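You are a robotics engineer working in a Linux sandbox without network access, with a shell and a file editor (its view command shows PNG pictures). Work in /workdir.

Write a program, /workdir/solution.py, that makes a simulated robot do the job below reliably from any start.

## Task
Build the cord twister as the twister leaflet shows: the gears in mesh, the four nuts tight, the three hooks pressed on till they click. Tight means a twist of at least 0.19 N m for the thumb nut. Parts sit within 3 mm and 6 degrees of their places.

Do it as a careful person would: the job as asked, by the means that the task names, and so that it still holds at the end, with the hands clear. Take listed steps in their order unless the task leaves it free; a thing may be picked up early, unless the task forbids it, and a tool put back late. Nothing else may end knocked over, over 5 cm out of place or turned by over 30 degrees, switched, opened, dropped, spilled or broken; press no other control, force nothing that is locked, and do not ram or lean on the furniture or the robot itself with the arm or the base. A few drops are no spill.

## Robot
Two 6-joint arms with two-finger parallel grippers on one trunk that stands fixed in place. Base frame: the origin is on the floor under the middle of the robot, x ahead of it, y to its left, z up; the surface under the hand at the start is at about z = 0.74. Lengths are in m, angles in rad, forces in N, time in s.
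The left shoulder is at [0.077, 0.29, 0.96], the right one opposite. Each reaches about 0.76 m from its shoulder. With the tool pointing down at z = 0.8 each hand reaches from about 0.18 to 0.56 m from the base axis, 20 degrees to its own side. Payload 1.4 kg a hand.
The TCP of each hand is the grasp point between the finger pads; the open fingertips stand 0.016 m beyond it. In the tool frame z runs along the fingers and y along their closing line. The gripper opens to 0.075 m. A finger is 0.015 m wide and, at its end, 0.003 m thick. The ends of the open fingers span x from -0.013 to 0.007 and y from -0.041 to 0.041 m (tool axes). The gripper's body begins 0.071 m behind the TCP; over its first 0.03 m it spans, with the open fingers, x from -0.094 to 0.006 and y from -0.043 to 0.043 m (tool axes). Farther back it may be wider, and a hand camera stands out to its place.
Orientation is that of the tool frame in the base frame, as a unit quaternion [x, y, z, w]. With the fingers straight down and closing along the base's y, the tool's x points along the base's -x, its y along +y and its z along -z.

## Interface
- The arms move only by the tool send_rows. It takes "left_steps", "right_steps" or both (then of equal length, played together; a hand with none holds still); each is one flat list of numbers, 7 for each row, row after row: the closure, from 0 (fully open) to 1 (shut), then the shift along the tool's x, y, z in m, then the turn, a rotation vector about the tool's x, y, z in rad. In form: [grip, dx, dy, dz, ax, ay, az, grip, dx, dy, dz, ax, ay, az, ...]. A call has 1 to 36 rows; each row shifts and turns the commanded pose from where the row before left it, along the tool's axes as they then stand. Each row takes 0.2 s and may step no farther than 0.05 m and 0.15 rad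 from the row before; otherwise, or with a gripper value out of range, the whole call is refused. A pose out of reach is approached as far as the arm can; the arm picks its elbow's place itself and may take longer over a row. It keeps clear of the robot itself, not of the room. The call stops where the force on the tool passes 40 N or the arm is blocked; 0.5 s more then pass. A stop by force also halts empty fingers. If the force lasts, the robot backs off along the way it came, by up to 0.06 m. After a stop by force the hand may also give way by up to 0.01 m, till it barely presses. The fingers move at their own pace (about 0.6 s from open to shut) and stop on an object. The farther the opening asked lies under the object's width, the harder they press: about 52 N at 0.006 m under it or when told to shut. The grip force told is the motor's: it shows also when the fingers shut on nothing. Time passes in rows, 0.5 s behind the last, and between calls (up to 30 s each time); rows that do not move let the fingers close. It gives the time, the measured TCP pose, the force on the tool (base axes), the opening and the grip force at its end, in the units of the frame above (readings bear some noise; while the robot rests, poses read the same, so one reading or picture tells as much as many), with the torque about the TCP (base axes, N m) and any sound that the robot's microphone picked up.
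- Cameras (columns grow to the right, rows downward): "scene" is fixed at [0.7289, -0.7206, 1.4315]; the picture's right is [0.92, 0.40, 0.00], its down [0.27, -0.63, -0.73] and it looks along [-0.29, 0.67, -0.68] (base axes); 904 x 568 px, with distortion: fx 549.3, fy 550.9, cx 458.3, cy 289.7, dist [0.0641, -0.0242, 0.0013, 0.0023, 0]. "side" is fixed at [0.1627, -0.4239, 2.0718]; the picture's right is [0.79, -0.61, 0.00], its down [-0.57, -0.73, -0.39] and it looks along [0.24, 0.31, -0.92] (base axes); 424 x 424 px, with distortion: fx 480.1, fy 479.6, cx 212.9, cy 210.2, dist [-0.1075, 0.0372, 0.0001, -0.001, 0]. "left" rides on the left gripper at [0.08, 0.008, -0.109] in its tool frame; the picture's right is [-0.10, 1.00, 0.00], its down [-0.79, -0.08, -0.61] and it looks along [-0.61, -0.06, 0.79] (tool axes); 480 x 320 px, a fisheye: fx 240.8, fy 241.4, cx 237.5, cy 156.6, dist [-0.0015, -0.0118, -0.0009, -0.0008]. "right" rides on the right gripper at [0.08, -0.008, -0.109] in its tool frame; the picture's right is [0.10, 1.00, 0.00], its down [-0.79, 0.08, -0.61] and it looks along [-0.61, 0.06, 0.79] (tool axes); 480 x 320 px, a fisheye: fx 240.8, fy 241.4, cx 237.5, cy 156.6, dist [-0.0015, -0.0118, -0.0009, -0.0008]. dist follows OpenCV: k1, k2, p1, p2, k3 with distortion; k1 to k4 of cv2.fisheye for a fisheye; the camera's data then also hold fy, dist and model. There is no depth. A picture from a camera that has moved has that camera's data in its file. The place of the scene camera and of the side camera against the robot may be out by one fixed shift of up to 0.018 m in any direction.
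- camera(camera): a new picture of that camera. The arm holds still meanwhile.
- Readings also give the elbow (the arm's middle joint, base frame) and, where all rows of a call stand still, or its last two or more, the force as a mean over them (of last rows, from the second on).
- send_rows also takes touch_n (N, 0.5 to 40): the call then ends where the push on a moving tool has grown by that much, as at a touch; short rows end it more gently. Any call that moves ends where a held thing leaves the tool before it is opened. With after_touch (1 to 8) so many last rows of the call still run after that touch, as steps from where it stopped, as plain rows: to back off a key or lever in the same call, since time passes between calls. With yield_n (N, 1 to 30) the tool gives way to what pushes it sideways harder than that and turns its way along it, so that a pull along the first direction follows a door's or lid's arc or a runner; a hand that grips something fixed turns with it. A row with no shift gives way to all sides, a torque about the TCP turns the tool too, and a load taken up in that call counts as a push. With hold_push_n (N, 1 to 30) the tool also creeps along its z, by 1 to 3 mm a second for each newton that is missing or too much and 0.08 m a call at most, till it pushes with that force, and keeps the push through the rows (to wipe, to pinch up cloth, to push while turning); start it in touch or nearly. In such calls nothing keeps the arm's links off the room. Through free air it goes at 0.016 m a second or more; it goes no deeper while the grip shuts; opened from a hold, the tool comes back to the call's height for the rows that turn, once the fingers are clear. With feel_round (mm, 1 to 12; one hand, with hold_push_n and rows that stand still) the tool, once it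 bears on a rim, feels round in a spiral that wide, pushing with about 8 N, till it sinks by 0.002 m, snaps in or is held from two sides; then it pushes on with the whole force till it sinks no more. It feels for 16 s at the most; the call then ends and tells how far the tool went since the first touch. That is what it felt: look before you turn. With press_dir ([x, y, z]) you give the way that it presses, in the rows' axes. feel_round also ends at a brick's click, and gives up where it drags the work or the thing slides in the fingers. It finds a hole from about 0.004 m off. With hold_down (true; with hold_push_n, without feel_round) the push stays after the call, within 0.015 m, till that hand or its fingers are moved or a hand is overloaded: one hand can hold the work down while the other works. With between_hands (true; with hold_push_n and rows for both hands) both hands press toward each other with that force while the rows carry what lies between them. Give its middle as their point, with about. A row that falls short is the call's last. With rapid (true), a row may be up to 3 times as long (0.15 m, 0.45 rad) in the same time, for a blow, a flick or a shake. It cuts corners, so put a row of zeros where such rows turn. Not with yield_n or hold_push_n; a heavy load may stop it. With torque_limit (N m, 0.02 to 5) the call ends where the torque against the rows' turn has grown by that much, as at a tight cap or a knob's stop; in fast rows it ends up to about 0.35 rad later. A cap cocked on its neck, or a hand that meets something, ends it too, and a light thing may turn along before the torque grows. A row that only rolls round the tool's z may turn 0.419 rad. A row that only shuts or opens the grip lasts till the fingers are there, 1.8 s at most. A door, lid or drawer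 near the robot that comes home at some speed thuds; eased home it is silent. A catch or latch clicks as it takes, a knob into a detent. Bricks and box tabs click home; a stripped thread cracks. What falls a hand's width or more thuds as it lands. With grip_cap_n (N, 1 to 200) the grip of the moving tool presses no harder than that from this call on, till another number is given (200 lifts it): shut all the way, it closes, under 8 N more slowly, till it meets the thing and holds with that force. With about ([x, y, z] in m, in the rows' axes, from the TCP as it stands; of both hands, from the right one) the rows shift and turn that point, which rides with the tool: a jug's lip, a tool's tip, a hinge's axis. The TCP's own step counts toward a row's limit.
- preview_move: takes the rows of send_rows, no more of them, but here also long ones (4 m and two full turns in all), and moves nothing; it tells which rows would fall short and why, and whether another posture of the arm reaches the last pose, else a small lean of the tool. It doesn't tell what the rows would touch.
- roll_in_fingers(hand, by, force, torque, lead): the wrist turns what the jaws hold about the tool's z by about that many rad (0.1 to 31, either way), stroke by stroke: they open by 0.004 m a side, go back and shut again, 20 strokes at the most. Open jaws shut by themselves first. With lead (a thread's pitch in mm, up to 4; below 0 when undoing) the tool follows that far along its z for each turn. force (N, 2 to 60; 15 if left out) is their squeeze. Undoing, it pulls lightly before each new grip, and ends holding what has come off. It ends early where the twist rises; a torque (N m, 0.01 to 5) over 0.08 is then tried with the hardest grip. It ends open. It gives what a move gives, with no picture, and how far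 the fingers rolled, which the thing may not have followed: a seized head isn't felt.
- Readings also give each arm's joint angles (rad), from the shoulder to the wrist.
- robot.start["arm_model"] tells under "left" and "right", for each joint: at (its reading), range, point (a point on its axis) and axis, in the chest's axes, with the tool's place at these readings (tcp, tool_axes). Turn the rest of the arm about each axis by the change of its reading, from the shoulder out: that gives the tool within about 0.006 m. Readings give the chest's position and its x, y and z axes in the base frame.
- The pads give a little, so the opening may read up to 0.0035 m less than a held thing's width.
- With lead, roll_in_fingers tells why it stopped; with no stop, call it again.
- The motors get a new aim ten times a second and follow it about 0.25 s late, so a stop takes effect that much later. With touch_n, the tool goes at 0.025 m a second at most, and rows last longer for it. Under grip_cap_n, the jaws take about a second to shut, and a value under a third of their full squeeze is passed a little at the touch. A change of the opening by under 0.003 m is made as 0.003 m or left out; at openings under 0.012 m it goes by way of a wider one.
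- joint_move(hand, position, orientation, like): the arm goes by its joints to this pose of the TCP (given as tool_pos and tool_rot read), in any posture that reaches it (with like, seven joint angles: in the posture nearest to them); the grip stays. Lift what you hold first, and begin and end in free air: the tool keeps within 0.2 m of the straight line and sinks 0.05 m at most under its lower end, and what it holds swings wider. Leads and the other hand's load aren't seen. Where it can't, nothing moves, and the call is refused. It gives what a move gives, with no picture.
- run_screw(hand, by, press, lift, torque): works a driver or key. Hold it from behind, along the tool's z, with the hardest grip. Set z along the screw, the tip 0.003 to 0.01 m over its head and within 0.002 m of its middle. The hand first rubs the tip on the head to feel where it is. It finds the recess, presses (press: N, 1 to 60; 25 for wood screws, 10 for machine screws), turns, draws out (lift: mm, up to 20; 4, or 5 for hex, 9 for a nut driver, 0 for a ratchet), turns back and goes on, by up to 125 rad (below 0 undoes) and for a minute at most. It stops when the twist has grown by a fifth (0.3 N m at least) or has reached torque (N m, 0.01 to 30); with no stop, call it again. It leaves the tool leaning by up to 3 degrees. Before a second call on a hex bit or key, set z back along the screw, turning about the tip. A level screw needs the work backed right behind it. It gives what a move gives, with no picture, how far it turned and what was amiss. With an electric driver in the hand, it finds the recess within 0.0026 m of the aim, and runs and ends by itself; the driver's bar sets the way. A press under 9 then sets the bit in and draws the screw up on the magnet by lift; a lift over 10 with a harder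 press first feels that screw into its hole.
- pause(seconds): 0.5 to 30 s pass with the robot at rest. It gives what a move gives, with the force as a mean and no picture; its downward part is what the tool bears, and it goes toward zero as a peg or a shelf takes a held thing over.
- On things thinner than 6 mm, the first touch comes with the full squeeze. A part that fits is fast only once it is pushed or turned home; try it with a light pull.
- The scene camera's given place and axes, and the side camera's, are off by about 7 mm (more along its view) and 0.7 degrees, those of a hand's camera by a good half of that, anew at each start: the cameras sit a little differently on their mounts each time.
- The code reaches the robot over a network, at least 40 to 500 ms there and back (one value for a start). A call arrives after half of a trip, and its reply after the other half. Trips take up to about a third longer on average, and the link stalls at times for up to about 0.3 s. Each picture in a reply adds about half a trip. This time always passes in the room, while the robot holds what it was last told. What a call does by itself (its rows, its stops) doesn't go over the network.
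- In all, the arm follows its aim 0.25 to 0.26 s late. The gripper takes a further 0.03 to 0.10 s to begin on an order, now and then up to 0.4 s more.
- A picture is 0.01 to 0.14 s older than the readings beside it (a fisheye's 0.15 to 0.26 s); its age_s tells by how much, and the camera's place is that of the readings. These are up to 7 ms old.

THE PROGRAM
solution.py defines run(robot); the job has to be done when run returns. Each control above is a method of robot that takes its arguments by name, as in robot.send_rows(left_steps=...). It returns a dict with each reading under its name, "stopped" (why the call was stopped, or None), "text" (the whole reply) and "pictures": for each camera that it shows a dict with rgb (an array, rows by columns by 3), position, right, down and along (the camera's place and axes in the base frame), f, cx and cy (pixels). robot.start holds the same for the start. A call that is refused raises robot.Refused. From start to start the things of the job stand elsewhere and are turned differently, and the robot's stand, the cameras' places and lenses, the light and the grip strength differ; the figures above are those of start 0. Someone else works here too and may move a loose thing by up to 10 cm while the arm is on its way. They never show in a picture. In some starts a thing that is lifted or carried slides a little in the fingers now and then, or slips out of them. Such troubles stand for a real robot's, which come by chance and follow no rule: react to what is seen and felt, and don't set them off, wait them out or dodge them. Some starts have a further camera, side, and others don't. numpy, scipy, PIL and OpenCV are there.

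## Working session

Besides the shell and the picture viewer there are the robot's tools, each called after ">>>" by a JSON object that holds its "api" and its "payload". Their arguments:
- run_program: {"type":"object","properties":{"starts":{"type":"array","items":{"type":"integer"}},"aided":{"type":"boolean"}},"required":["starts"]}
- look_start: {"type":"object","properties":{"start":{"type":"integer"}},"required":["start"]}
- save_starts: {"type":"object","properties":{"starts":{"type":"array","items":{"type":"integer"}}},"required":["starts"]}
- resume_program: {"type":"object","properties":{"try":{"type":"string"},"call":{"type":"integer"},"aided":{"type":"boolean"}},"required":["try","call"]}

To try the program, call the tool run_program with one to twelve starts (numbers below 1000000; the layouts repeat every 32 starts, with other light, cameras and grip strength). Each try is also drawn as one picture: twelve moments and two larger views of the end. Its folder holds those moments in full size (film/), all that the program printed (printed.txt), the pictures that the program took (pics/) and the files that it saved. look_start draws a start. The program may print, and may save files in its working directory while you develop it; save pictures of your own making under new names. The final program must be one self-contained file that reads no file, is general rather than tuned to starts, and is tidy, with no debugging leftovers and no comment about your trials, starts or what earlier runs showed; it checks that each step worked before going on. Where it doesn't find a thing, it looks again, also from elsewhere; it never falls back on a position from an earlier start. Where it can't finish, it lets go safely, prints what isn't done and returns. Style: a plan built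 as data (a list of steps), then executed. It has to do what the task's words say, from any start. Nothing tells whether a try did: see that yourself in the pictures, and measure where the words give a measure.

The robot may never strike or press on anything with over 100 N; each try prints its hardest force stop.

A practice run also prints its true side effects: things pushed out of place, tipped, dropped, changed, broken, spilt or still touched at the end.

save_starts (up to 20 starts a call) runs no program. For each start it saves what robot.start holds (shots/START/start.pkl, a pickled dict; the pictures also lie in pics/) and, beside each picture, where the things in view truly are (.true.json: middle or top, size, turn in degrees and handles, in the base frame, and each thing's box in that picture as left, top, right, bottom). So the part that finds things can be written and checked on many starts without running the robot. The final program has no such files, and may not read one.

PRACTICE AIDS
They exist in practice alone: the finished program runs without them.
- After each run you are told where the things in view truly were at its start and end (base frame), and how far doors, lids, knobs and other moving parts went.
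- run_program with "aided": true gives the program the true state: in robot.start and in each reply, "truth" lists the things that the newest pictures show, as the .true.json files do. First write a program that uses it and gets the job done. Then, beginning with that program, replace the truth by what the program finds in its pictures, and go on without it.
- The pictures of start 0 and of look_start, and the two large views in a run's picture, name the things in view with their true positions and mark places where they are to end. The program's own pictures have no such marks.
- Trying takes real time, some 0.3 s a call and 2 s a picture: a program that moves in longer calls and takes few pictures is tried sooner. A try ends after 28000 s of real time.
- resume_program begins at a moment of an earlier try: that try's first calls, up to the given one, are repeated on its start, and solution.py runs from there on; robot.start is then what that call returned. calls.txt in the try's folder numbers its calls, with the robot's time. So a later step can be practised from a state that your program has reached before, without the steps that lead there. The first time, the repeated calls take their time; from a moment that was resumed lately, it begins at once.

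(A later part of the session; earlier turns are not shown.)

```bash
cd /workdir && cat src/o_build.py src/z_plan.py
```

```text
# ---------------------------------------------------------------- assembly

class Seat:
    """Where a part belongs, in mm: its origin in the base's axes, how far above that it meets its mate, and how much
    of that way is screwed."""

    def __init__(self, kind, x, y, z, depth, thread=0):
        self.kind, self.place, self.depth, self.thread = kind, np.array([x, y, z]) * MM, depth * MM, thread * MM


# The offsets (mm), along and across the camera's line of sight, at which a part is tried on its mate. Under a push
# the soft wrist lets it creep away from the camera, so most of them lie on the near side.
TAPS = [(-0.3, 0), (-0.3, 0), (-1.3, 0), (-2.4, 0), (0.8, 0), (-1, 1.2), (-1, -1.2), (0, 0), (-3.5, 0), (2.2, 0),
        (0.5, 1.5), (0.5, -1.5), (-2.4, 1.3), (-2.4, -1.3)]
TIGHT = 0.28
# The grips (N) at which the fingers slip on a nut before its thread can come to harm.
RUNNING_GRIP, FINAL_GRIP = 30, 45
STROKE_GAP, STROKE_LIFT, STROKE_STEP = 14 * MM, 2.5 * MM, 0.22
BRISK = dict(rapid=True, twist=0.3)


class Builder(Fetcher):
    """Fits the parts to their seats."""

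    def fitted(self, kind):
        return [part for part in self.parts if part.kind is kind and part.seat]

    def sight_base(self, shot):
        """The base as this shot places it; once the cover is on and hides it, by way of the cover."""
        mark, held = (self.fitted(LID) or [self.base])[0], [body for hand in self.hands for body in hand.held()]
        guess = Body(mark.shape, mark.frame, spread(1.5 * MM, 0.3 * DEG))
        body, score, _ = track(guess, shot, self.others(mark) + held)
        if score < LEAST_FIT or np.linalg.norm(body.middle - mark.middle) > (12 if score > 0.65 else 4.5) * MM:
            body = guess
        return Body(BASE, body.frame @ inverse(mark.frame) @ self.base.frame, body.doubt)

    def seat_frame(self, seat, base):
        """The frame of a seated part; a small gear is turned so that its teeth fall between the drive gear's."""
        spin = 0.0
        if seat.kind is PINION:
            side, drive = heading(seat.place), heading((inverse(self.base.frame) @ self.fitted(DRIVE)[0].frame)[:3, 0])
            spin = side + np.pi + (side - drive) * DRIVE.teeth / PINION.teeth + np.pi / PINION.teeth
        return base @ pose(about("z", spin), seat.place)

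    def gauge(self, part, seat, shot, high):
        """Whether the shot shows the part on the seat's axis, less than high above the seat. If so, notes its pose."""
        base = self.sight_base(shot)
        spin = about("z", heading((inverse(self.base.frame) @ part.frame)[:3, 0]))
        doubt = spread(np.array([0.4, 0.4, 2.5]) * MM, np.array([0.7, 0.7, 4]) * DEG) + base.doubt
        guesses = [Body(part.shape, base.frame @ pose(spin, seat.place + rise * MM * UP), doubt) for rise in (0, 5, 10)]
        body, score, _ = max((track(guess, shot, self.others(part)) for guess in guesses), key=lambda found: found[1])
        local = inverse(base.frame) @ body.frame
        height = local[2, 3] - seat.place[2]
        if score < LEAST_FIT or not -2.5 * MM < height < high + 2.2 * MM:
            return False
        place = seat.place + np.clip(height, 0, seat.thread) * UP
        part.frame = self.base.frame @ pose(about("z", heading(local[:3, 0])), place)
        part.seat, part.unsure = seat, False
        return True

    def is_seated(self, part, seat, shots, high):
        """Gauges the part in the shots, and in further ones before it says no."""
        for count in range(3):
            if len(shots) == count:
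                distance = 0.11 + 1.5 * max(part.shape.radius, 0.04)
                shots.append(self.look_at(part.middle, distance, unlike=shots, skip=[part]))
            if self.gauge(part, seat, shots[-1], high):
                return True
        return False

    def moves_for(self, parts, goals):
        """Next moves that take the parts toward the goals, with their costs and parts. It stops at a good one.

        A hand that leans back has its camera right above its load, from where a hook hides its shaft.
        """
        options = []
        for regrasp, good_enough in ((False, 3), (True, 7)):
            for part in parts:
                dislikes = 5 * (part.kind is STRAND_HOOK) * (part.kind.slants < -12 * DEG)
                move = plan_move(self.hands, part, goals, self.free_spots(part) if regrasp else [],
                                 lambda hand: self.obstacles(hand, [part]), dislikes)
                options += [(move.cost, part, move)] if move else []
                if move and move.cost < good_enough:
                    break
            if any(cost < good_enough + 2 for cost, _, _ in options):
                break
        return options

    def choose(self, seat):
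        """The part that is easiest to bring to the seat, and its next move; no move if it had to be pushed first.

        A part that has come to lie on the base is in the way, and goes first. If none can be had, it may be that a mark
        on the bench was taken for a part, so the bench is searched for one more.
        """
        kind = seat.kind
        goal = shifted(self.seat_frame(seat, self.base.frame), seat.thread * UP)
        goals = [(goal, 0)] + [(shifted(goal, 12 * MM * UP), 0.4)] * (kind is SLEEVE)
        loose = sorted((part for part in self.parts if part.kind is kind and not part.seat),
                       key=lambda part: np.linalg.norm(part.middle - goal[:3, 3]))
        strays = [part for part in loose if Body(TWISTER, self.base.frame).distance(part.middle[None])[0] < 5 * MM]
        for parts in (strays, loose):
            options = self.moves_for(parts, goals)
            if all(cost > 12 for cost, _, _ in options) and any(self.push(part, plan_push(self, part)) for part in parts):
                return None, None
            if options:
                return min(options, key=lambda option: option[0])[1:]
        self.search(kind, self.sweep(self.on_bench(SWEEP, -30), 75), more=1)
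        raise Trouble(f"no hand can bring a {kind.name} to its place")

    def fit(self, seat):
        """Brings a part to the seat, by way of pushes and free spots if need be."""
        middle = apply(self.seat_frame(seat, self.base.frame), seat.kind.shape.middle)
        for part in self.parts:
            upright = part.frame[2, 2] > 0.9 or seat.kind.flips
            if part.kind is seat.kind and upright and np.linalg.norm(part.middle - middle) < 12 * MM:
                if part.seat or seat.kind is not STRAND_HOOK and self.is_seated(part, seat, [], seat.thread):
                    return
        for _ in range(12):
            part, move = self.choose(seat)
            if move and self.advance(part, move):
                return self.insert(move, seat)
        raise Trouble(f"the {seat.kind.name} does not come to lie so that it can be fitted")

    def gather(self, seat):
        """Fetches the shaded parts, as far as that can be done now. seat is that of the drive gear, which may rake."""
        self.fit(seat)
        for _ in range(24):
            jobs = sorted(self.shaded(), key=lambda job: job[1].cost if job[1] else np.inf)
            if jobs and is_easy(jobs[0][1]):
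                self.relocate(*jobs[0])
            elif not any(self.shove(part, seat) for part, _ in jobs):
                if not jobs or jobs[0][1] is None:
                    return
                self.relocate(*jobs[0])

    def shove(self, part, seat):
        """Pushes the part with a finger, or rakes the shaded parts with the drive gear. Tells whether it could."""
        push, gear = plan_push(self, part), self.fitted(DRIVE)[0]
        move = plan_rake(self, part, gear, 1.5 * push.worth + 2 * MM)
        if move is None:
            return self.push(part, push)
        gear.seat = None
        self.advance(gear, move)
        move.hand.raking = True
        for _ in range(12):
            if not any(self.push(part, plan_push(self, part)) for part, grip in self.shaded() if not is_easy(grip)):
                break
        move.hand.raking = False
        self.insert(move, seat)
        return True

    def sight_seat(self, seat, shot):
        """The base as this shot places it at the seat; for a hook, that is by the end of its shaft."""
        base = self.sight_base(shot).frame
        if seat.kind is STRAND_HOOK:
            shaft = Body(SHAFT_END, base @ pose(place=seat.place * [1, 1, 0]), spread(np.array([1, 1, 0.4]) * MM, 0.1 * DEG))
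            screens = self.fitted(LID) + [body for hand in self.hands for body in hand.held()]
            found, score, share = track(shaft, shot, screens)
            if score > GOOD_FIT and share > 0.7:
                return shifted(base, found.middle - shaft.middle)
        return base

    def cross_check(self, hand, seat, base, shot):
        """Corrects the held part's pose by the partner's shot. base is where the hand's own camera has the base."""
        load = hand.load
        shot.blockers.append(Body(hand_shape(hand.width), hand.frame))
        shot.tool = shot.blockers[-1].frame = self.sight_seat(seat, shot) @ inverse(base) @ hand.frame
        depth = np.r_[3 * MM * unit(load.middle - hand.mount[:3, 3]), 0, 0, 0]
        load.doubt = load.doubt + np.outer(depth, depth) + spread(0.3 * MM + 0.015 * load.shape.radius, 0.7 * DEG)
        self.inspect(hand, shot)

    def line_up(self, hand, seat, tool, height, watched):
        """Holds the part at the height above the seat, on its axis. Gives the tool pose that would seat it.

        One camera hardly tells how far away things are; if the part is watched, the partner's looks on from the side.
        """
        kind = seat.kind
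        for _ in range(4):
            shot = hand.look()
            self.inspect(hand, shot)
            if kind is PINION:
                self.gauge(self.fitted(DRIVE)[0], self.fitted(DRIVE)[0].seat, shot, 0)
            base = self.sight_seat(seat, shot)
            if watched:
                self.cross_check(hand, seat, base, self.partner(hand).look())
            tool = carried(tool, tool @ hand.load.frame, self.seat_frame(seat, base), kind.teeth * kind.meshes)
            self.check_room(hand, shifted(tool, min(seat.depth, 12 * MM) * UP))
            miss = difference(shifted(tool, height * UP), hand.frame)
            hand.settle(shifted(tool, height * UP), 1.5 * MM, 2)
            if np.linalg.norm(miss[:3]) < 5 * MM and np.linalg.norm(miss[3:]) < 2 * DEG:
                break
        return tool

    def watch(self, hand, seat):
        """Brings the partner's camera to look at the seat from the side. Tells whether it got there."""
        target = apply(self.base.frame, seat.place + (seat.depth + 6 * MM) * UP)
        eye = apply(hand.frame, hand.mount[:3, 3])
        try:
            self.travel(*self.viewpoint(target, 0.19 + seat.kind.shape.radius, 40, [eye], 75), rest=3)
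        except Trouble:
            return False
        return True

    def check_room(self, hand, tool):
        if hand.margin(tool) < 0 or clearance(hand.balls(hand.width), tool[None], self.obstacles(hand))[0] < -2 * MM:
            raise Trouble(f"the {hand.part.kind.name} sits askew in the fingers")

    def insert(self, move, seat):
        hand, part, kind = move.hand, move.hand.part, seat.kind
        if move.goal[2, 2] < 0:
            hand.load.frame = flipped(hand.load.frame, kind)
        goal = self.seat_frame(seat, self.base.frame)
        tool = carried(move.put, move.put @ hand.load.frame, goal, kind.teeth * kind.meshes)
        self.check_room(hand, shifted(tool, min(seat.depth, 12 * MM) * UP))
        self.travel(hand, shifted(tool, (seat.depth + 12 * MM) * UP), rest=3)
        rest = max(move.goal[2, 3] - goal[2, 3], 0) if move.goal[2, 2] > 0 else 12 * MM
        watched = False
        for count, (along, across) in enumerate(TAPS):
            if count == (kind is not LID):
                watched = self.watch(hand, seat)
            tool = self.line_up(hand, seat, tool, seat.depth + 11 * MM, watched)
            hand.exit = hand.aim
            sight = about("z", heading(goal[:3, 3] - apply(tool, hand.mount[:3, 3])))
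            if self.enter(hand, shifted(tool, seat.depth * UP + sight @ [along, across, 0] * MM)):
                if self.click_on(hand, tool) if kind is STRAND_HOOK else self.slide_on(hand, seat, tool, rest):
                    break
            hand.withdraw()
        else:
            raise Trouble(f"the {kind.name} does not go into its place")
        self.let_go(hand, move.put_way)
        if not self.is_seated(part, seat, [hand.look()], seat.thread) and not hand.clicked:
            raise Trouble(f"the {kind.name} is not in its place")
        part.seat, part.unsure = seat, False
        hand.tried.pop()

    def enter(self, hand, rim):
        """Lowers the part onto its mate, which it meets at the tool pose rim. Tells whether it sinks in."""
        floor = rim[2, 3] - 4.5 * MM
        if hand.lower(floor, line=shifted(rim, 1.5 * MM * UP)):
            hand.press((5, 8, 11), floor)
            return not hand.lower(floor)
        return True

    def slide_on(self, hand, seat, tool, rest):
        """Lowers the part along its mate till it is at the height rest over the seat. Tells whether it got there."""
        floor = tool[2, 3] + rest
        for reach in (0, 1, 1.7, 2.5):
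            if reach:
                self.jiggle(hand, reach * MM, 5 * DEG * reach * (seat.kind is PINION))
            if not hand.lower(floor + 10 * MM, 7 * MM):
                hand.lower(floor - 3 * MM)
            if np.linalg.norm(difference(hand.frame @ hand.load.frame, tool @ hand.load.frame)[:2]) > 5 * MM:
                break
            if hand.frame[2, 3] < floor + 3.5 * MM:
                hand.ease()
                return True
        return False

    def jiggle(self, hand, reach, twist):
        """Moves the held part round in a small circle and turns it to and fro, without easing off."""
        aim, centre = hand.aim, (hand.frame @ hand.load.frame)[:3, 3]
        hand.go([shifted(swung(aim, centre, twist * np.sin(angle) * UP), reach * np.r_[np.cos(angle), np.sin(angle), 0])
                 for angle in np.linspace(0, 2 * np.pi, 13)] + [aim], rest=2)

    def click_on(self, hand, tool):
        """Presses the hook on with a growing force. Tells whether it clicked."""
        hand.lower(tool[2, 3] + 2 * MM)
        hand.press(range(6, 31, 2), tool[2, 3] - 12 * MM)
        return hand.clicked

    def plan_strokes(self, nut):
        """The hand, its grasp of the nut and the headings between which it can turn that the farthest."""
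        yaws = np.radians(np.arange(180, -181, -5))
        frames = pose(about("z", yaws), apply(self.base.frame, nut.seat.place + STROKE_LIFT * UP))
        options = []
        for hand in self.hands:
            for grasp, flaw in zip(THUMB_NUT.grasps, THUMB_NUT.flaws):
                if grasp[2, 2] < -0.3 and grasp[2, 0] < 0.3:
                    free = np.minimum(hand.margin(frames @ grasp), hand.margin(shifted(frames @ grasp, 25 * MM * UP))) > 0.05
                    options.append((stroke_cost(yaws[longest_run(free)], grasp, flaw), hand, grasp, flaw, free))
        best = (np.inf,)
        for cost, hand, grasp, flaw, free in sorted(options, key=lambda option: option[0]):
            if cost >= best[0]:
                break
            balls, bodies = hand.balls(THUMB_NUT.widths[0] + STROKE_GAP), self.obstacles(hand, [nut])
            free[free] = clearance(balls, frames[free] @ grasp, bodies) > 4 * MM
            span = yaws[longest_run(free)]
            span = span[max(0, (len(span) - 25) // 2):][:25]
            best = min(best, (stroke_cost(span, grasp, flaw), hand, grasp, span), key=lambda option: option[0])
        if np.isinf(best[0]):
            raise Trouble("no hand can turn the nut")
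        return best[1], best[2], best[3][0], best[3][-1]

    def tighten(self, seat):
        """Runs the nut down stroke by stroke, and then turns it slowly till it is tight."""
        self.fit(seat)
        nut = next(part for part in self.parts if part.seat is seat)
        hand, grasp, first, last = self.plan_strokes(nut)
        width, centre = THUMB_NUT.widths[0], apply(self.base.frame, seat.place + STROKE_LIFT * UP)
        wide = width + STROKE_GAP

        def tools(start, end):
            yaws = np.linspace(start, end, 2 + int(abs(end - start) / STROKE_STEP))[1:]
            return list(pose(about("z", yaws), centre) @ grasp)

        def twist():
            return hand.torque[2] + np.cross(hand.frame[:3, 3] - centre, hand.force)[2]

        def take_anew(yaw, squeeze):
            frames = [hand.aim] + tools(yaw, first) + tools(first, first) * 2
            hand.go(frames, gaps=[wide] * (len(frames) - 1) + [0], grip_cap_n=squeeze, **BRISK)
            hand.exit = shifted(hand.aim, 30 * MM * UP)
            if abs(hand.width + 1.5 * MM - width) > 3 * MM:
                nut.seat, nut.unsure = None, True
                raise Trouble(f"the fingers closed to {hand.width / MM:.0f} mm on the nut")

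        def swing(start, end, **options):
            """Turns the nut. Gives the heading that it got to, and whether it was stopped."""
            stopped = hand.play(tools(start, end), rest=2, **options)
            yaw = start + wrap(heading((hand.frame @ inverse(grasp))[:3, 0]) - start)
            hand.exit = shifted(hand.aim, 30 * MM * UP)
            return yaw, stopped

        def comes_tight():
            for yaw in np.arange(first - 5 * DEG, max(last, first - 61 * DEG), -5 * DEG):
                swing(yaw, yaw)
                firm.append(twist() > TIGHT)
                if sum(firm[-2:]) == 2 or sum(firm) > 3:
                    return yaw, True
            return yaw, False

        hand.gap, yaw, firm = wide, (first + last) / 2, []
        shot = self.look_from(hand, shifted(tools(yaw, yaw)[0], 25 * MM * UP))
        centre = apply(self.sight_base(shot).frame, seat.place + STROKE_LIFT * UP)
        hand.exit = hand.aim
        hand.go(tools(yaw, yaw), stride=8 * MM)
        for _ in range(int(9 * 2 * np.pi / (first - last)) + 4):
            take_anew(yaw, RUNNING_GRIP)
            yaw, stopped = swing(first, last, torque_limit=0.2, **BRISK)
            if stopped or twist() > 0.6 * TIGHT:
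                take_anew(yaw, FINAL_GRIP)
                yaw, tight = comes_tight()
                if tight:
                    break
        else:
            raise Trouble("the nut does not come tight")
        hand.set_gap(wide, rest=1, grip_cap_n=200)
        hand.withdraw()
        if not self.is_seated(nut, seat, [hand.look()], 0):
            raise Trouble("the nut binds before it is down")


def longest_run(flags):
    """The slice of the longest run of true flags."""
    edges = np.flatnonzero(np.diff(np.r_[0, flags, 0])).reshape(-1, 2)
    return slice(*max(edges, key=lambda run: run[1] - run[0], default=(0, 0)))


def stroke_cost(yaws, grasp, flaw):
    if len(yaws) < 5:
        return np.inf
    return 2.1 / min(yaws[0] - yaws[-1], 2.1) + 2 * (1 + grasp[2, 2]) + 2 * flaw


# ---------------------------------------------------------------- the plan

def make_plan():
    """The steps in the leaflet's order, each as its name, the Builder's method and that method's arguments."""
    centre = Seat(DRIVE, 0, 0, -21.8, 34)
    plan = [("find the base", Builder.find_station), ("find the parts", Builder.take_stock),
            ("set the drive gear in", Builder.fit, centre), ("fetch the parts from behind the base", Builder.gather, centre)]
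    plan += [(f"mesh small gear {n}", Builder.fit, Seat(PINION, x, y, 0.5, 11.7)) for n, (x, y) in enumerate(BUSHES[1:], 1)]
    plan += [(f"slide spacer {n} on", Builder.fit, Seat(SLEEVE, x, y, 0, STUD_TOP)) for n, (x, y) in enumerate(STUDS, 1)]
    plan += [("put the cover on", Builder.fit, Seat(LID, 0, 0, 35.5, 18.8))]
    for n, (x, y) in enumerate(STUDS, 1):
        seat = Seat(THUMB_NUT, x, y, 39.7, 14.6, thread=6.2)
        plan += [(f"set nut {n} on", Builder.fit, seat), (f"tighten nut {n}", Builder.tighten, seat)]
    plan += [(f"press hook {n} on", Builder.fit, Seat(STRAND_HOOK, x, y, 43.5, 9.5)) for n, (x, y) in enumerate(BUSHES[1:], 1)]
    return plan


def carry_out(builder, name, action, *arguments):
    """Does one step; after any trouble it frees the hands, looks anew and tries again. Tells whether it is done."""
    for attempt in range(6):
        try:
            if attempt and builder.base:
                builder.regain()
            action(builder, *arguments)
            return True
        except (Trouble, builder.robot.Refused) as trouble:
            print(f"{name}: {trouble}")
    return False


def clear_hands(builder):
    builder.free_hands()
    builder.travel(builder.hands[0], builder.rest_pose(builder.hands[0]))


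def run(robot):
    builder, plan = Builder(robot), make_plan()
    while plan and carry_out(builder, *plan[0]):
        plan.pop(0)
    carry_out(builder, "clear the hands", clear_hands)
    print("Not done: " + ", ".join(step[0] for step in plan) if plan else "The cord twister is built.")
```

```bash
cd /workdir && cat src/n_push.py src/d_parts.py dev/h.py
```

```text
# ---------------------------------------------------------------- parts that cannot be gripped where they lie

TILE = 6 * MM
STRETCHES = np.array([10, 20, 30, 45, 60, 75, 90, 105, 120]) * MM


class Ways:
    """How long the way is for a pushed part, from each tile of the bench to a roomy place within easy reach."""

    def __init__(self, cell, part):
        self.base, self.start = cell.base, apply(part.frame, part.kind.core)
        x, y = np.meshgrid(*[np.arange(low, high, TILE) for low, high in BENCH.T], indexing="ij")
        points = apply(cell.base.frame, np.dstack([x, y, 0 * x]))
        level, radius = apply(part.frame, part.shape.skin)[:, 2].min(), 9 * MM

        def room(size):
            """How far a ball of this size on the part's level could be shifted, if it touches something."""
            centres = points * [1, 1, 0] + (level + size + 3 * MM) * UP
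            return np.min([body.distance(centres) for body in cell.fixtures[2:3] + cell.others(part)], 0) - size

        far = np.min([np.linalg.norm((points - hand.arm.root)[..., :2], axis=-1) for hand in cell.hands], 0)
        near_part = np.linalg.norm((points - self.start)[..., :2], axis=-1) < 2 * TILE
        self.free = ((room(radius) > 0) | near_part) & (x > BENCH[0, 0] + 20 * MM)
        toll = (1 + (np.maximum(far - 0.6, 0) / 0.06) ** 2 + (room(22 * MM) < 0) + 3 * (room(radius) < 0)
                + (bench_level(cell.base, points) < min(level - 4 * MM, MAT_LEVEL)) + 100 * ~self.free) * TILE
        self.length = np.where((far < 0.55) & (room(45 * MM) > 2.9 * MM) & (x > MAT.low[0] + 25 * MM), 0, 99.0)
        for _ in range(150):
            around = np.pad(self.length, 1, constant_values=99)
            for i, j in itertools.product(range(3), repeat=2):
                onward = around[i:i + len(x), j:j + len(x.T)] + toll * np.hypot(i - 1, j - 1)
                self.length = np.minimum(self.length, onward)

    def gains(self, way):
        """By how much each of the stretches in the direction way shortens the way; nothing beyond an obstacle."""
        local = apply(inverse(self.base.frame), self.start + np.outer(np.r_[0, STRETCHES], way))[:, :2]
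        tiles = np.clip((local - BENCH[0]) / TILE, 0, np.array(self.free.shape) - 1).T
        length = map_coordinates(self.length, tiles, order=1)
        return (length[0] - length[1:]) * np.cumprod(self.free[tuple(tiles.round().astype(int))][1:])


class Pusher:
    """What a hand pushes with: a fingertip, or for more reach the end of a load, which is a body in the tool's axes."""

    def __init__(self, hand, gap, load=None):
        self.hand, self.gap, self.balls = hand, gap, hand.balls(gap, load)
        self.front = hand_balls(gap)[hand_balls(gap)[:, 2] > -25 * MM]
        if load:
            rims = [ring_marks(x, y, z, radius, 3 * MM) for x, y, low, top, radius in load.shape.bulk.cylinders
                    for z in np.linspace(low, top, 2 + int((top - low) / (4 * MM)))]
            self.front = np.vstack([self.front[::4], np.pad(apply(load.frame, np.vstack(rims)[:, :3]), ((0, 0), (0, 1)))])

    def poses(self, part, way, height):
        """Tool poses that put the tip at the height behind the part, and how broad the pusher's front is there."""
        hand, balls, core = self.hand, self.front, apply(part.frame, part.kind.core)
        sway, tilt, roll = grid(*map(np.radians, (range(-60, 61, 12), range(0, 76, 3), range(-120, 121, 12))))
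        axes = tool_axes(heading(core - hand.arm.root) + sway, tilt) @ about("z", roll)
        axes = axes[hand.margin(pose(axes, core - axes @ balls[balls[:, 2].argmax(), :3])) > -0.15]
        frame = np.array([way, np.cross(UP, way), UP])
        ahead, aside, up = np.moveaxis(frame @ axes @ balls[:, :3].T, 1, 0)
        ahead, up = ahead + balls[:, 3], up - balls[:, 3]
        tip, skin = up.argmin(1), (apply(part.frame, part.shape.skin) - core) @ frame.T
        rise = up - up.min(1, keepdims=True)
        low = (rise + height - core[2] < skin[:, 2].max()) & (abs(balls[:, 1] - balls[tip, 1:2]) < 30 * MM)
        foremost = np.where(low, ahead, -1).max(1)
        front = low & (ahead > foremost[:, None] - 2.5 * MM) & (rise < 12 * MM)
        left, right = np.where(front, aside, -1).max(1), np.where(front, aside, 1).min(1)
        places = np.c_[skin[:, 0].min() - RUN_UP - foremost, -(left + right) / 2, height - core[2] - up.min(1)]
        tools = pose(axes, core + places @ frame)
        good = front.any(1) & (balls[tip, 2] > 12 * MM) & (lowest_point(self.balls, tools) > height - 0.5 * MM)
        return tools[good], (left - right)[good]


RUN_UP = 5 * MM


class Push:
    """A straight push: the first tool pose, the shift, and by about how much it shortens the part's way."""

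    def __init__(self, worth, pusher=None, start=None, shift=None):
        self.worth, self.pusher, self.start, self.shift = worth, pusher, start, shift


def plan_push(cell, part, pushers=(), skip=()):
    """The best push of the part, with the pushers or else with the hands as they are, as if skip were not there."""
    pushers = pushers or [Pusher(hand, gap, hand.load) for hand in cell.hands
                          for gap in ([hand.width] if hand.part else [0, OPENING])]
    ways, extent = Ways(cell, part), apply(part.frame, part.shape.skin)[:, 2]
    heights = [height for height in extent.min() + np.array([4, 10.5, 22]) * MM if height < extent.max() - 3 * MM]
    headings = [(ways.gains(way), way) for way in about("z", np.radians(np.arange(0, 360, 15)))[:, :, 0]]
    best = Push(1 * MM)
    for gains, way in sorted(headings, key=lambda entry: -entry[0].max()):
        for height, pusher in itertools.product(heights, pushers):
            worth, hand = 1 - 25 * (height - heights[0]), pusher.hand
            if 0.75 * worth * gains.max() < best.worth:
                continue
            tools, fronts = pusher.poses(part, way, height)
            merit = worth * np.clip(0.4 + fronts / (16 * MM), 0, 1) / (1 + hand.staleness(tools))
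            bodies, ease, alive = cell.obstacles(hand, [part, *skip]), np.ones(len(tools)), np.arange(len(tools))

            def sift(shift, bodies, balls=pusher.balls):
                """Those of the poses that are still worth trying after they have been tested at the shift."""
                frames = shifted(tools[alive], shift)
                ease[alive] = np.minimum(ease[alive], np.interp(hand.margin(frames), [0.02, 0.021, 0.3], [0, 0.7, 1]))
                kept = merit[alive] * ease[alive] * gains.max() > best.worth
                room = clearance(balls, frames[kept], bodies) / MM if kept.any() else []
                ease[alive[kept]] = np.minimum(ease[alive[kept]], np.interp(room, [-2, -1.9, 2, 3.4], [0, 0.15, 0.6, 1]))
                return alive[merit[alive] * ease[alive] * gains.max() > best.worth]

            alive = sift(0 * UP, bodies, pusher.balls[::7])
            alive = alive[np.argsort(-(merit * ease)[alive])[:300]]
            for rise in (0, 15 * MM, HOVER):
                alive = sift(rise * UP, bodies + [part])
            for stretch, gain in zip(STRETCHES[:gains.argmax() + 1], gains):
                alive = alive[fronts[alive] > (stretch - 45 * MM) / 7]
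                alive = sift((stretch + RUN_UP) * way, bodies)
                for k in alive[np.argsort(-(merit * ease)[alive])[:1]]:
                    if merit[k] * ease[k] * gain > best.worth:
                        best = Push(merit[k] * ease[k] * gain, pusher, tools[k], stretch * way)
    return best


def plan_rake(cell, part, gear, to_beat):
    """The move that takes the drive gear by its upper end, if its long shaft can then do better than to_beat."""
    dislikes = abs(DRIVE.slants - 45 * DEG) / (10 * DEG) + (65 * MM - DRIVE.grasps[:, 2, 3]) / (12 * MM)
    best = None
    for hand in cell.hands if to_beat < 45 * MM else []:
        move = plan_move([hand], gear, [(gear.frame, 0)], [], lambda hand: cell.obstacles(hand, [gear]), dislikes)
        if move:
            rake = Pusher(hand, move.width, Body(DRIVE_GEAR, inverse(move.pick) @ gear.frame))
            worth = plan_push(cell, part, [rake], [gear]).worth
            best, to_beat = (move, worth) if worth > to_beat else (best, to_beat)
    return best


class Fetcher(Handler):
    """Brings parts out of places where the fingers cannot get round them."""

    def push(self, part, push):
        """Pushes the part some way toward a better place. Tells whether there was such a push."""
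        if push.pusher is None:
            return False
        hand, start, shift = push.pusher.hand, push.start, push.shift
        hand.gap = 0 if hand.part else push.pusher.gap
        hand.tried.append(start)
        shot = self.look_from(hand, shifted(start, HOVER * UP))
        if hand.part:
            tip = hand.load.frame[:3, 3]
            self.inspect(hand, shot)
            start = start @ pose(place=tip - hand.load.frame[:3, 3])
        seen, score, _ = track(part, shot, self.others(part) + hand.held())
        if score > LEAST_FIT and np.linalg.norm(seen.middle - part.middle) < 8 * MM:
            start = shifted(start, (seen.middle - part.middle) * [1, 1, 0.5])
        part.unsure, hand.exit = True, hand.aim
        hand.go([start], rest=2, stride=8 * MM)
        hand.settle(start, 1.5 * MM, 1)
        hand.go([shifted(hand.aim, shift + 1.6 * RUN_UP * unit(shift))], rest=3, stride=5 * MM)
        part.frame = shifted(part.frame, shift)
        hand.exit = hand.within_reach(shifted(hand.aim, HOVER * UP - RUN_UP * unit(shift)))
        hand.withdraw()
        self.look_anew(part)
        return True

    def relocate(self, part, move):
        move.hand.tried.append(move.pick)
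        self.pick(part, move)
        self.regain()

    def grip_on(self, part, bodies):
        """A move that takes the part where it lies, among the fixtures and the bodies."""
        idle = {hand: self.obstacles(hand, self.parts) for hand in self.hands}
        return plan_move(self.hands, part, [(part.frame, 0)], [], lambda hand: idle[hand] + bodies)

    def shaded(self):
        """The parts that would be hard to grip behind the finished twister, each with a move that takes it now."""
        far = [part for part in self.parts
               if part.kind in (SLEEVE, THUMB_NUT, STRAND_HOOK) and part.middle[0] > self.base.frame[0, 3]]
        return [(part, self.grip_on(part, [other for other in self.parts if other is not part]))
                for part in far if not is_easy(self.grip_on(part, [Body(TWISTER, self.base.frame)]))]


def is_easy(move):
    return move is not None and move.cost < 6

# ---------------------------------------------------------------- the kit (mm)

TABLE_LEVEL, MAT_LEVEL, PLATE_LEVEL = 0.740, 0.748, 0.778
SHAFT_CIRCLE = 40.5
BUSHES = [(0.0, 0.0)] + [(SHAFT_CIRCLE * np.cos(a), SHAFT_CIRCLE * np.sin(a)) for a in np.radians([0, 120, 240])]
STUDS = [(58.0, 58.0), (58.0, -58.0), (-58.0, 58.0), (-58.0, -58.0)]
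BUSH_TOP, STUD_TOP = 12.2, 54.3

BASE = Shape(
    cylinders=[(x, y, 0, BUSH_TOP, 9.3) for x, y in BUSHES] + [(x, y, 0, STUD_TOP, 2.8) for x, y in STUDS],
    hulls=[box((-78, -78, -8), (78, 78, 0))],
    marks=[square_marks(78, 78, 0), square_marks(78, 78, -8)]
    + [ring_marks(x, y, z, r) for x, y in BUSHES for z, r in ((0, 9.3), (BUSH_TOP, 9.3), (BUSH_TOP, 3.5))],
    sides=[(x, y, 0, BUSH_TOP, 9.3) for x, y in BUSHES])


def gear_shape(teeth, root, tip, bottom, top, hub_top, height):
    hub, shaft = 7.9, 3.7
    flank = np.array([(root, -2.15), (tip, -1.0), (tip, 1.0), (root, 2.15)])
    marks = [ring_marks(0, 0, z, r) for z, r in ((top, hub), (hub_top, hub), (hub_top, shaft), (height, 2.3))]
    hulls = []
    for spin in about("z", np.arange(teeth) * 2 * np.pi / teeth):
        faces = [np.c_[flank, [z] * 4] @ spin.T for z in (bottom, top)]
        hulls.append(np.vstack(faces))
        for a, b, c, d in faces:
            marks += [path_marks([a, b]), path_marks([c, d]), np.r_[(b + c) / 2, unit(c - b)][None]]
    round_parts = [(0, 0, 0, height, shaft), (0, 0, top, hub_top, hub)]
    return Shape(round_parts + [(0, 0, bottom, top, root)], hulls, marks,
                 sides=[(0, 0, 1, bottom, shaft), round_parts[1], (0, 0, hub_top, height - 2, shaft)],
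                 bulk=Shape(round_parts + [(0, 0, bottom, top, tip)]))


DRIVE_GEAR = gear_shape(20, 22.0, 27.0, 34.0, 43.2, 54.5, 70.0)
DRIVE_DISC = Shape([(0, 0, 34, 43.2, 25.5), (0, 0, 43.2, 54.5, 7.9)])
SMALL_GEAR = gear_shape(12, 12.0, 16.9, 11.7, 20.8, 32.2, 52.0)
SPACER = Shape([(0, 0, 0, 35.5, 7.9)], marks=[ring_marks(0, 0, z, r) for z in (0, 35.5) for r in (7.9, 3.8)])
NUT = Shape([(0, 0, 0, 6, 6.9), (0, 0, 6, 14, 12.4)],
            marks=[ring_marks(0, 0, z, r) for z, r in ((0, 3.1), (0, 6.9), (6, 6.9), (6, 12.4), (14, 12.4), (14, 3.1))])
HOOK = Shape([(0, 0, 0, 17, 8.7)], marks=[ring_marks(0, 0, z, r) for z, r in ((0, 3.9), (0, 8.7), (17, 8.7))],
             wire=[(0, 0, 17), (0, 0, 23.5)] + [(6.9 * np.cos(a), 0, 33.2 + 6.9 * np.sin(a))
                                                for a in np.radians(np.arange(-45, 176, 20))],
             bulk=Shape([(0, 0, 0, 17, 8.7), (0, 0, 17, 25, 1.5), (0, 0, 25, 41, 8)]))
COVER = Shape(
    cylinders=[(0, 0, 4, 22.5, 10.8)], hulls=[box((-72, -72, 0), (72, 72, 4))],
    marks=[square_marks(72, 72, 0), square_marks(72, 72, 4)]
    + [ring_marks(0, 0, z, r) for z, r in ((4, 10.8), (22.5, 10.8), (22.5, 4.3))]
    + [ring_marks(x, y, 4, 3.7) for x, y in STUDS] + [ring_marks(x, y, 4, 6.9) for x, y in BUSHES[1:]])
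SHAFT_END = Shape([(0, 0, 41, 51, 3.7)], marks=[ring_marks(0, 0, 52.5, 2.3)])
TWISTER = Shape(hulls=[box((-72, -72, 0), (72, 72, 58))])

# The work station, in the axes of the base.
MAT = Shape(hulls=[box((-205, -322, -60), (125, 320, -30))])
STOPS = Shape(hulls=[box((-82, -82, -30), (82, 82, -21))])
RACK = Shape(hulls=[box((-171, 155, -30), (85, 195.5, 8))])
RACK_HOLES = [(-25, 175), (-85, 175), (-145, 175)]
RAILS = Shape(hulls=[box((-25, -268, -30), (95, -180, -14))])
LEAFLET = Shape(hulls=[[(x, y, z) for y in (-212, 212) for x, z in ((0, 0), (158, 276), (212, 0))]])
LEAFLET_PLACE = np.array([175, 38, -36]) * MM
TABLE = Shape(hulls=[box((-245, -1000, -136), (1000, 1000, -38))])

# The robot's own stand, in the robot's axes.
STAND = Shape(cylinders=[(60, y, 850, 1000, 75) for y in (-300, 300)],
              hulls=[box((-100, -450, 794), (177, 450, 866)), box((-100, -125, 600), (125, 125, 808))])
# full-plan harness with logs and checkpoints. set RESUME={start:(try,step)} / STOP before exec
exec(open('/workdir/dev/rt.py').read())
START=int(os.getcwd().split('start')[-1])
def _things(r):
    t=r.last_truth;return t['things'] if isinstance(t,dict) else (t or [])
def nearest_truth(r,kind,c):
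    T=[t for t in _things(r) if KINDS_BY.get(t['name']) is kind]
    if not T: return 'no truth'
    t=min(T,key=lambda t:np.linalg.norm(np.array(t['centre'])-c));return f"TRUE {mm(np.array(t['centre'])-c,0)} tilt {t['tilt']} yaw {t['yaw']}"
def wrapfn(owner,name,after=None,before=None,quiet=False):
    f=getattr(owner,name)
    def g(*a,**k):
        if before: before(*a,**k)
        v=VERBOSE[0];t0=time.process_time()
        if quiet: VERBOSE[0]=0
        try: r=f(*a,**k)
        finally: VERBOSE[0]=v
        if after: after(r,time.process_time()-t0,*a,**k)
        return r
    g.__name__=f.__name__;g.__qualname__=f.__qualname__;g.__module__=f.__module__;setattr(owner,name,g)
def ov(shot,body,others,tag):
    n=len(TRACKS);TRACKS.append(0);os.makedirs('ov',exist_ok=True)
    half=min(200,int(max(body.shape.radius*1.3,.03)*240/np.linalg.norm(body.middle-shot.eye)));z=max(2,int(round(150/half)))
    im=draw(shot,[body],z,others,centre=body.middle,half=half,gamma=.75);cv2.putText(im,f'{n} {tag}',(3,14),0,.5,(0,255,255));cv2.imwrite(f'ov/{n:03d}.jpg',im);return n
def tiltof(T): return round(float(np.degrees(np.arctan2(-T[2,0],-T[2,2]))))
def _id(r,t,kind,place,level,shots,others):
    n=[ov(s,_track(Body(kind.shape,r[0].frame,spread(.003,.01)),s,others)[0],others,f'id {r[1]:.2f}') for s in shots]
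    os.makedirs('id',exist_ok=True);dump((kind,place,level,shots,others,_things(ROBOT[0])),f'id/{n[0]:03d}.pkl')
    say(f'  IDENT ov{n} {kind.name} at {mm(r[0].middle,0)} asked {mm(place,0)} sc {r[1]:.2f} tilt {dg(np.arccos(r[0].frame[2,2]),0)} head {dg(heading(r[0].frame[:3,2]),0)} {t:.1f}s',nearest_truth(ROBOT[0],kind,r[0].middle))
wrapfn(M,'identify',_id,quiet=True);wrapfn(M,'follow',quiet=True)
def _pm(m,t,hands,part,goals,spots,obs,dis=None):
    if spots or goals[0][0] is not part.frame or not is_easy(m): say(f'  PLAN {part.kind.name} at {mm(part.middle,0)} spots {len(spots)} {t:.1f}s ->',m and f'{m.hand.side} cost {m.cost:.1f} w {m.width*1e3:.0f} tilt {tiltof(m.pick)}>{tiltof(m.put)} final {m.final} to {mm(m.goal[:3,3],0)}')
wrapfn(M,'plan_move',_pm)
_ins={}
def _insb(c,hand,shot):
    _ins['f']=hand.load.frame;os.makedirs('ins',exist_ok=True);dump((hand.load,hand.part.kind,shot,c.others(),_things(ROBOT[0])),f'ins/{len(TRACKS):03d}.pkl')
def _insa(r,t,c,hand,shot):
    v=shot.from_tool();o=[Body(b.shape,inverse(shot.tool)@b.frame) for b in c.others()];sc,sh=v.match(hand.load,o)
    say(f'  INSPECT ov{ov(v,hand.load,o,"held")} sc {sc:.2f} sh {sh:.2f} moved {pdiff(hand.load.frame,_ins["f"])} at {mm(hand.load.frame[:3,3])} tilt {dg(np.arccos((shot.tool@hand.load.frame)[2,2]))}',nearest_truth(ROBOT[0],hand.part.kind,apply(shot.tool,hand.load.middle)))
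wrapfn(M.Handler,'inspect',_insa,_insb,quiet=True)
def _ga(r,t,c,part,seat,shot,high):
    B=_sb[0];_l=max(LASTT[-3:],key=lambda e:e[1]);_lt=((inverse(B)@_l[0].frame)[:3,3]-seat.place,_l[1]);b=Body(part.shape,B@inverse(c.base.frame)@part.frame)
    say(f'  GAUGE ov{ov(shot,b,c.others(part),"gauge")} {part.kind.name} {r} h {mm(_lt[0][2])} sc {_lt[1]:.2f}/ {shot.match(b,c.others(part))[0]:.2f}',nearest_truth(ROBOT[0],part.kind,part.middle))
wrapfn(M.Builder,'gauge',_ga,quiet=True)
_sb=[None]
def _sba(r,t,c,shot): _sb[0]=r.frame;say('  SIGHT',pdiff(r.frame,c.base.frame),mm(np.sqrt(np.diag(r.doubt))[:3]))
wrapfn(M.Builder,'sight_base',_sba,quiet=True)
def _wa(r,t,c,h,s):
    o=c.partner(h);e=apply(o.frame,o.mount[:3,3]);e1=apply(h.frame,h.mount[:3,3]);m=h.held()[0].middle;NOTE.append('W' if r else 'noW')
    say(f'  WATCH {r} {t:.1f}s dist {mm(np.linalg.norm(m-e),0)} elev {dg(np.arcsin(unit(e-m)[2]),0)} apart {dg(np.arccos(unit(e-m)@unit(e1-m)),0)}')
wrapfn(M.Builder,'watch',_wa)
wrapfn(M.Builder,'cross_check',before=lambda c,h,s,b,shot:(os.makedirs('cc',exist_ok=True),dump((c,h.side,s,b,shot),f'cc/{len(TRACKS):03d}.pkl'),say('  CROSS')))
wrapfn(M.Builder,'sight_seat',lambda r,t,c,s,shot:s.kind is STRAND_HOOK and say('  SHAFT',pdiff(r,_sb[0])),quiet=True)
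wrapfn(M.Builder,'plan_strokes',lambda r,t,c,n:say(f'  STROKES {r[0].side} tilt {tiltof(r[1])} at {mm(r[1][:3,3])} {dg(r[2])}..{dg(r[3])} {t:.1f}s'))
wrapfn(M.Builder,'line_up',lambda r,t,c,h,s,tool,height,w:say('  LINED',pdiff(h.frame,r)))
wrapfn(M.Builder,'slide_on',lambda r,t,c,h,s,tool,rest:say('  SLID',r,pdiff(h.frame,tool),'rest',mm(rest)))
wrapfn(M.Builder,'click_on',lambda r,t,c,h,tool:(say('  CLICK',r,pdiff(h.frame,tool)),NOTE.append('snap' if r else 'JAM')))
wrapfn(M.Builder,'enter',lambda r,t,c,h,rim:(say('  ENTER',r,pdiff(h.frame@h.load.frame,rim@h.load.frame),'F',h.force),NOTE.append(h.part.kind.name[-3:] if r else 'x')))
def _pp(P,t,c,p,*hyp): f=P.pusher and (P.pusher,P.start,P.shift);say(f'  PUSH{"?"*len(hyp[:1])} worth {mm(P.worth,0)} {p.kind.name} at {mm(apply(inverse(c.base.frame),p.middle),0)} {t:.0f}s',f and f'{f[0].hand.side} gap {f[0].gap} tilt {dg(np.arccos(-f[1][2,2]),0)} q {dg(f[0].hand.joints(f[1]),0)} by {mm(f[2],0)} rod {f[0].hand.load and dg(np.arccos((f[1]@f[0].hand.load.frame)[2,2]),0)}')
wrapfn(M.Fetcher,'push',before=lambda c,p,P:P.pusher and (NOTE.append('rake' if P.pusher.hand.part else 'push'),say('  DO PUSH')))
wrapfn(M,'plan_push',_pp)
_easef=M.Hand.ease
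def _ease(h):
    if h.load is not None: say('  EASE F',h.force,'axis',dg((h.frame@h.load.frame)[:2,2]),'z',mm((h.frame@h.load.frame)[:3,3]))
    _easef(h)
_ease.__name__='ease';M.Hand.ease=_ease
wrapfn(M.Builder,'jiggle',before=lambda c,h,r,t:(say('  JIGGLE',mm(r)),NOTE.append('jig')))
_lowf=M.Hand.lower
def _low(h,bottom,step=.0025,line=None):
    if line is None: return _lowf(h,bottom,step)
    tr=[];go=h.go
    def g(*a,**k): go(*a,**k);tr.append(difference(h.frame@h.load.frame,line@h.load.frame))
    h.go=g
    try: r=_lowf(h,bottom,step,line)
    finally: del h.go
    fr=[d for d in tr if d[2]>-.001] or tr[:1]
    say(f'  TAP {h.part.kind.name} {"blocked" if r else "IN"} free {mm(fr[-1][:3])} {dg(fr[-1][3:])} end {mm(tr[-1][:3])} tilt {tiltof(h.frame)}');return r
_low.__name__='lower';M.Hand.lower=_low
ROBOT=[None];NOTE=[]
def _print(*a): say('!!!',*a);print(f'#{ROBOT[0].n}',*a)
M.print=_print
def run(robot):
    t0=time.time();res=globals().get('RESUME',{}).get(START);VERBOSE[0]=2
    if res:
        d=f'/workdir/runs/{res[0]}_start{START}';n=int([l for l in open(d+'/log.txt') if l.startswith(f'== checkpoint {res[1]} ')][-1].split()[4])
        robot=Spy(robot,n);builder,k=undump(f'{d}/cp_{res[1]}.pkl',robot),res[1]
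        plan=builder.plan
        for h in builder.hands: h.__dict__.setdefault('raking',False)
    else:
        robot=Spy(robot);builder=Builder(robot);plan=builder.plan=[s for s in M.make_plan() if not globals().get('SKIP',lambda n:False)(s[0])];k=0
    ROBOT[0]=robot
    try:
        if 'experiment' in globals(): return experiment(robot,builder,plan)
        while plan and k<globals().get('STOP',99):
            dump(builder,f'cp_{k}.pkl');say(f'== checkpoint {k} call {robot.n} {plan[0][0]} real {time.time()-t0:.0f} cpu {time.process_time():.0f} MB {__import__("resource").getrusage(0).ru_maxrss//1024}')
            if not M.carry_out(builder,*plan[0]): break
            plan.pop(0);k+=1
        dump(builder,f'cp_{k}e.pkl');say(f'== checkpoint {k}e call {robot.n}')
        M.carry_out(builder,'clear',M.clear_hands)
    except Exception:
        say(traceback.format_exc());print(traceback.format_exc().split('\n')[-2:])
    print('left',len(plan),plan and plan[0][0],' '.join(NOTE),f'calls {robot.n} real {time.time()-t0:.0f} cpu {time.process_time():.0f} MB {__import__("resource").getrusage(0).ru_maxrss//1024}')
```

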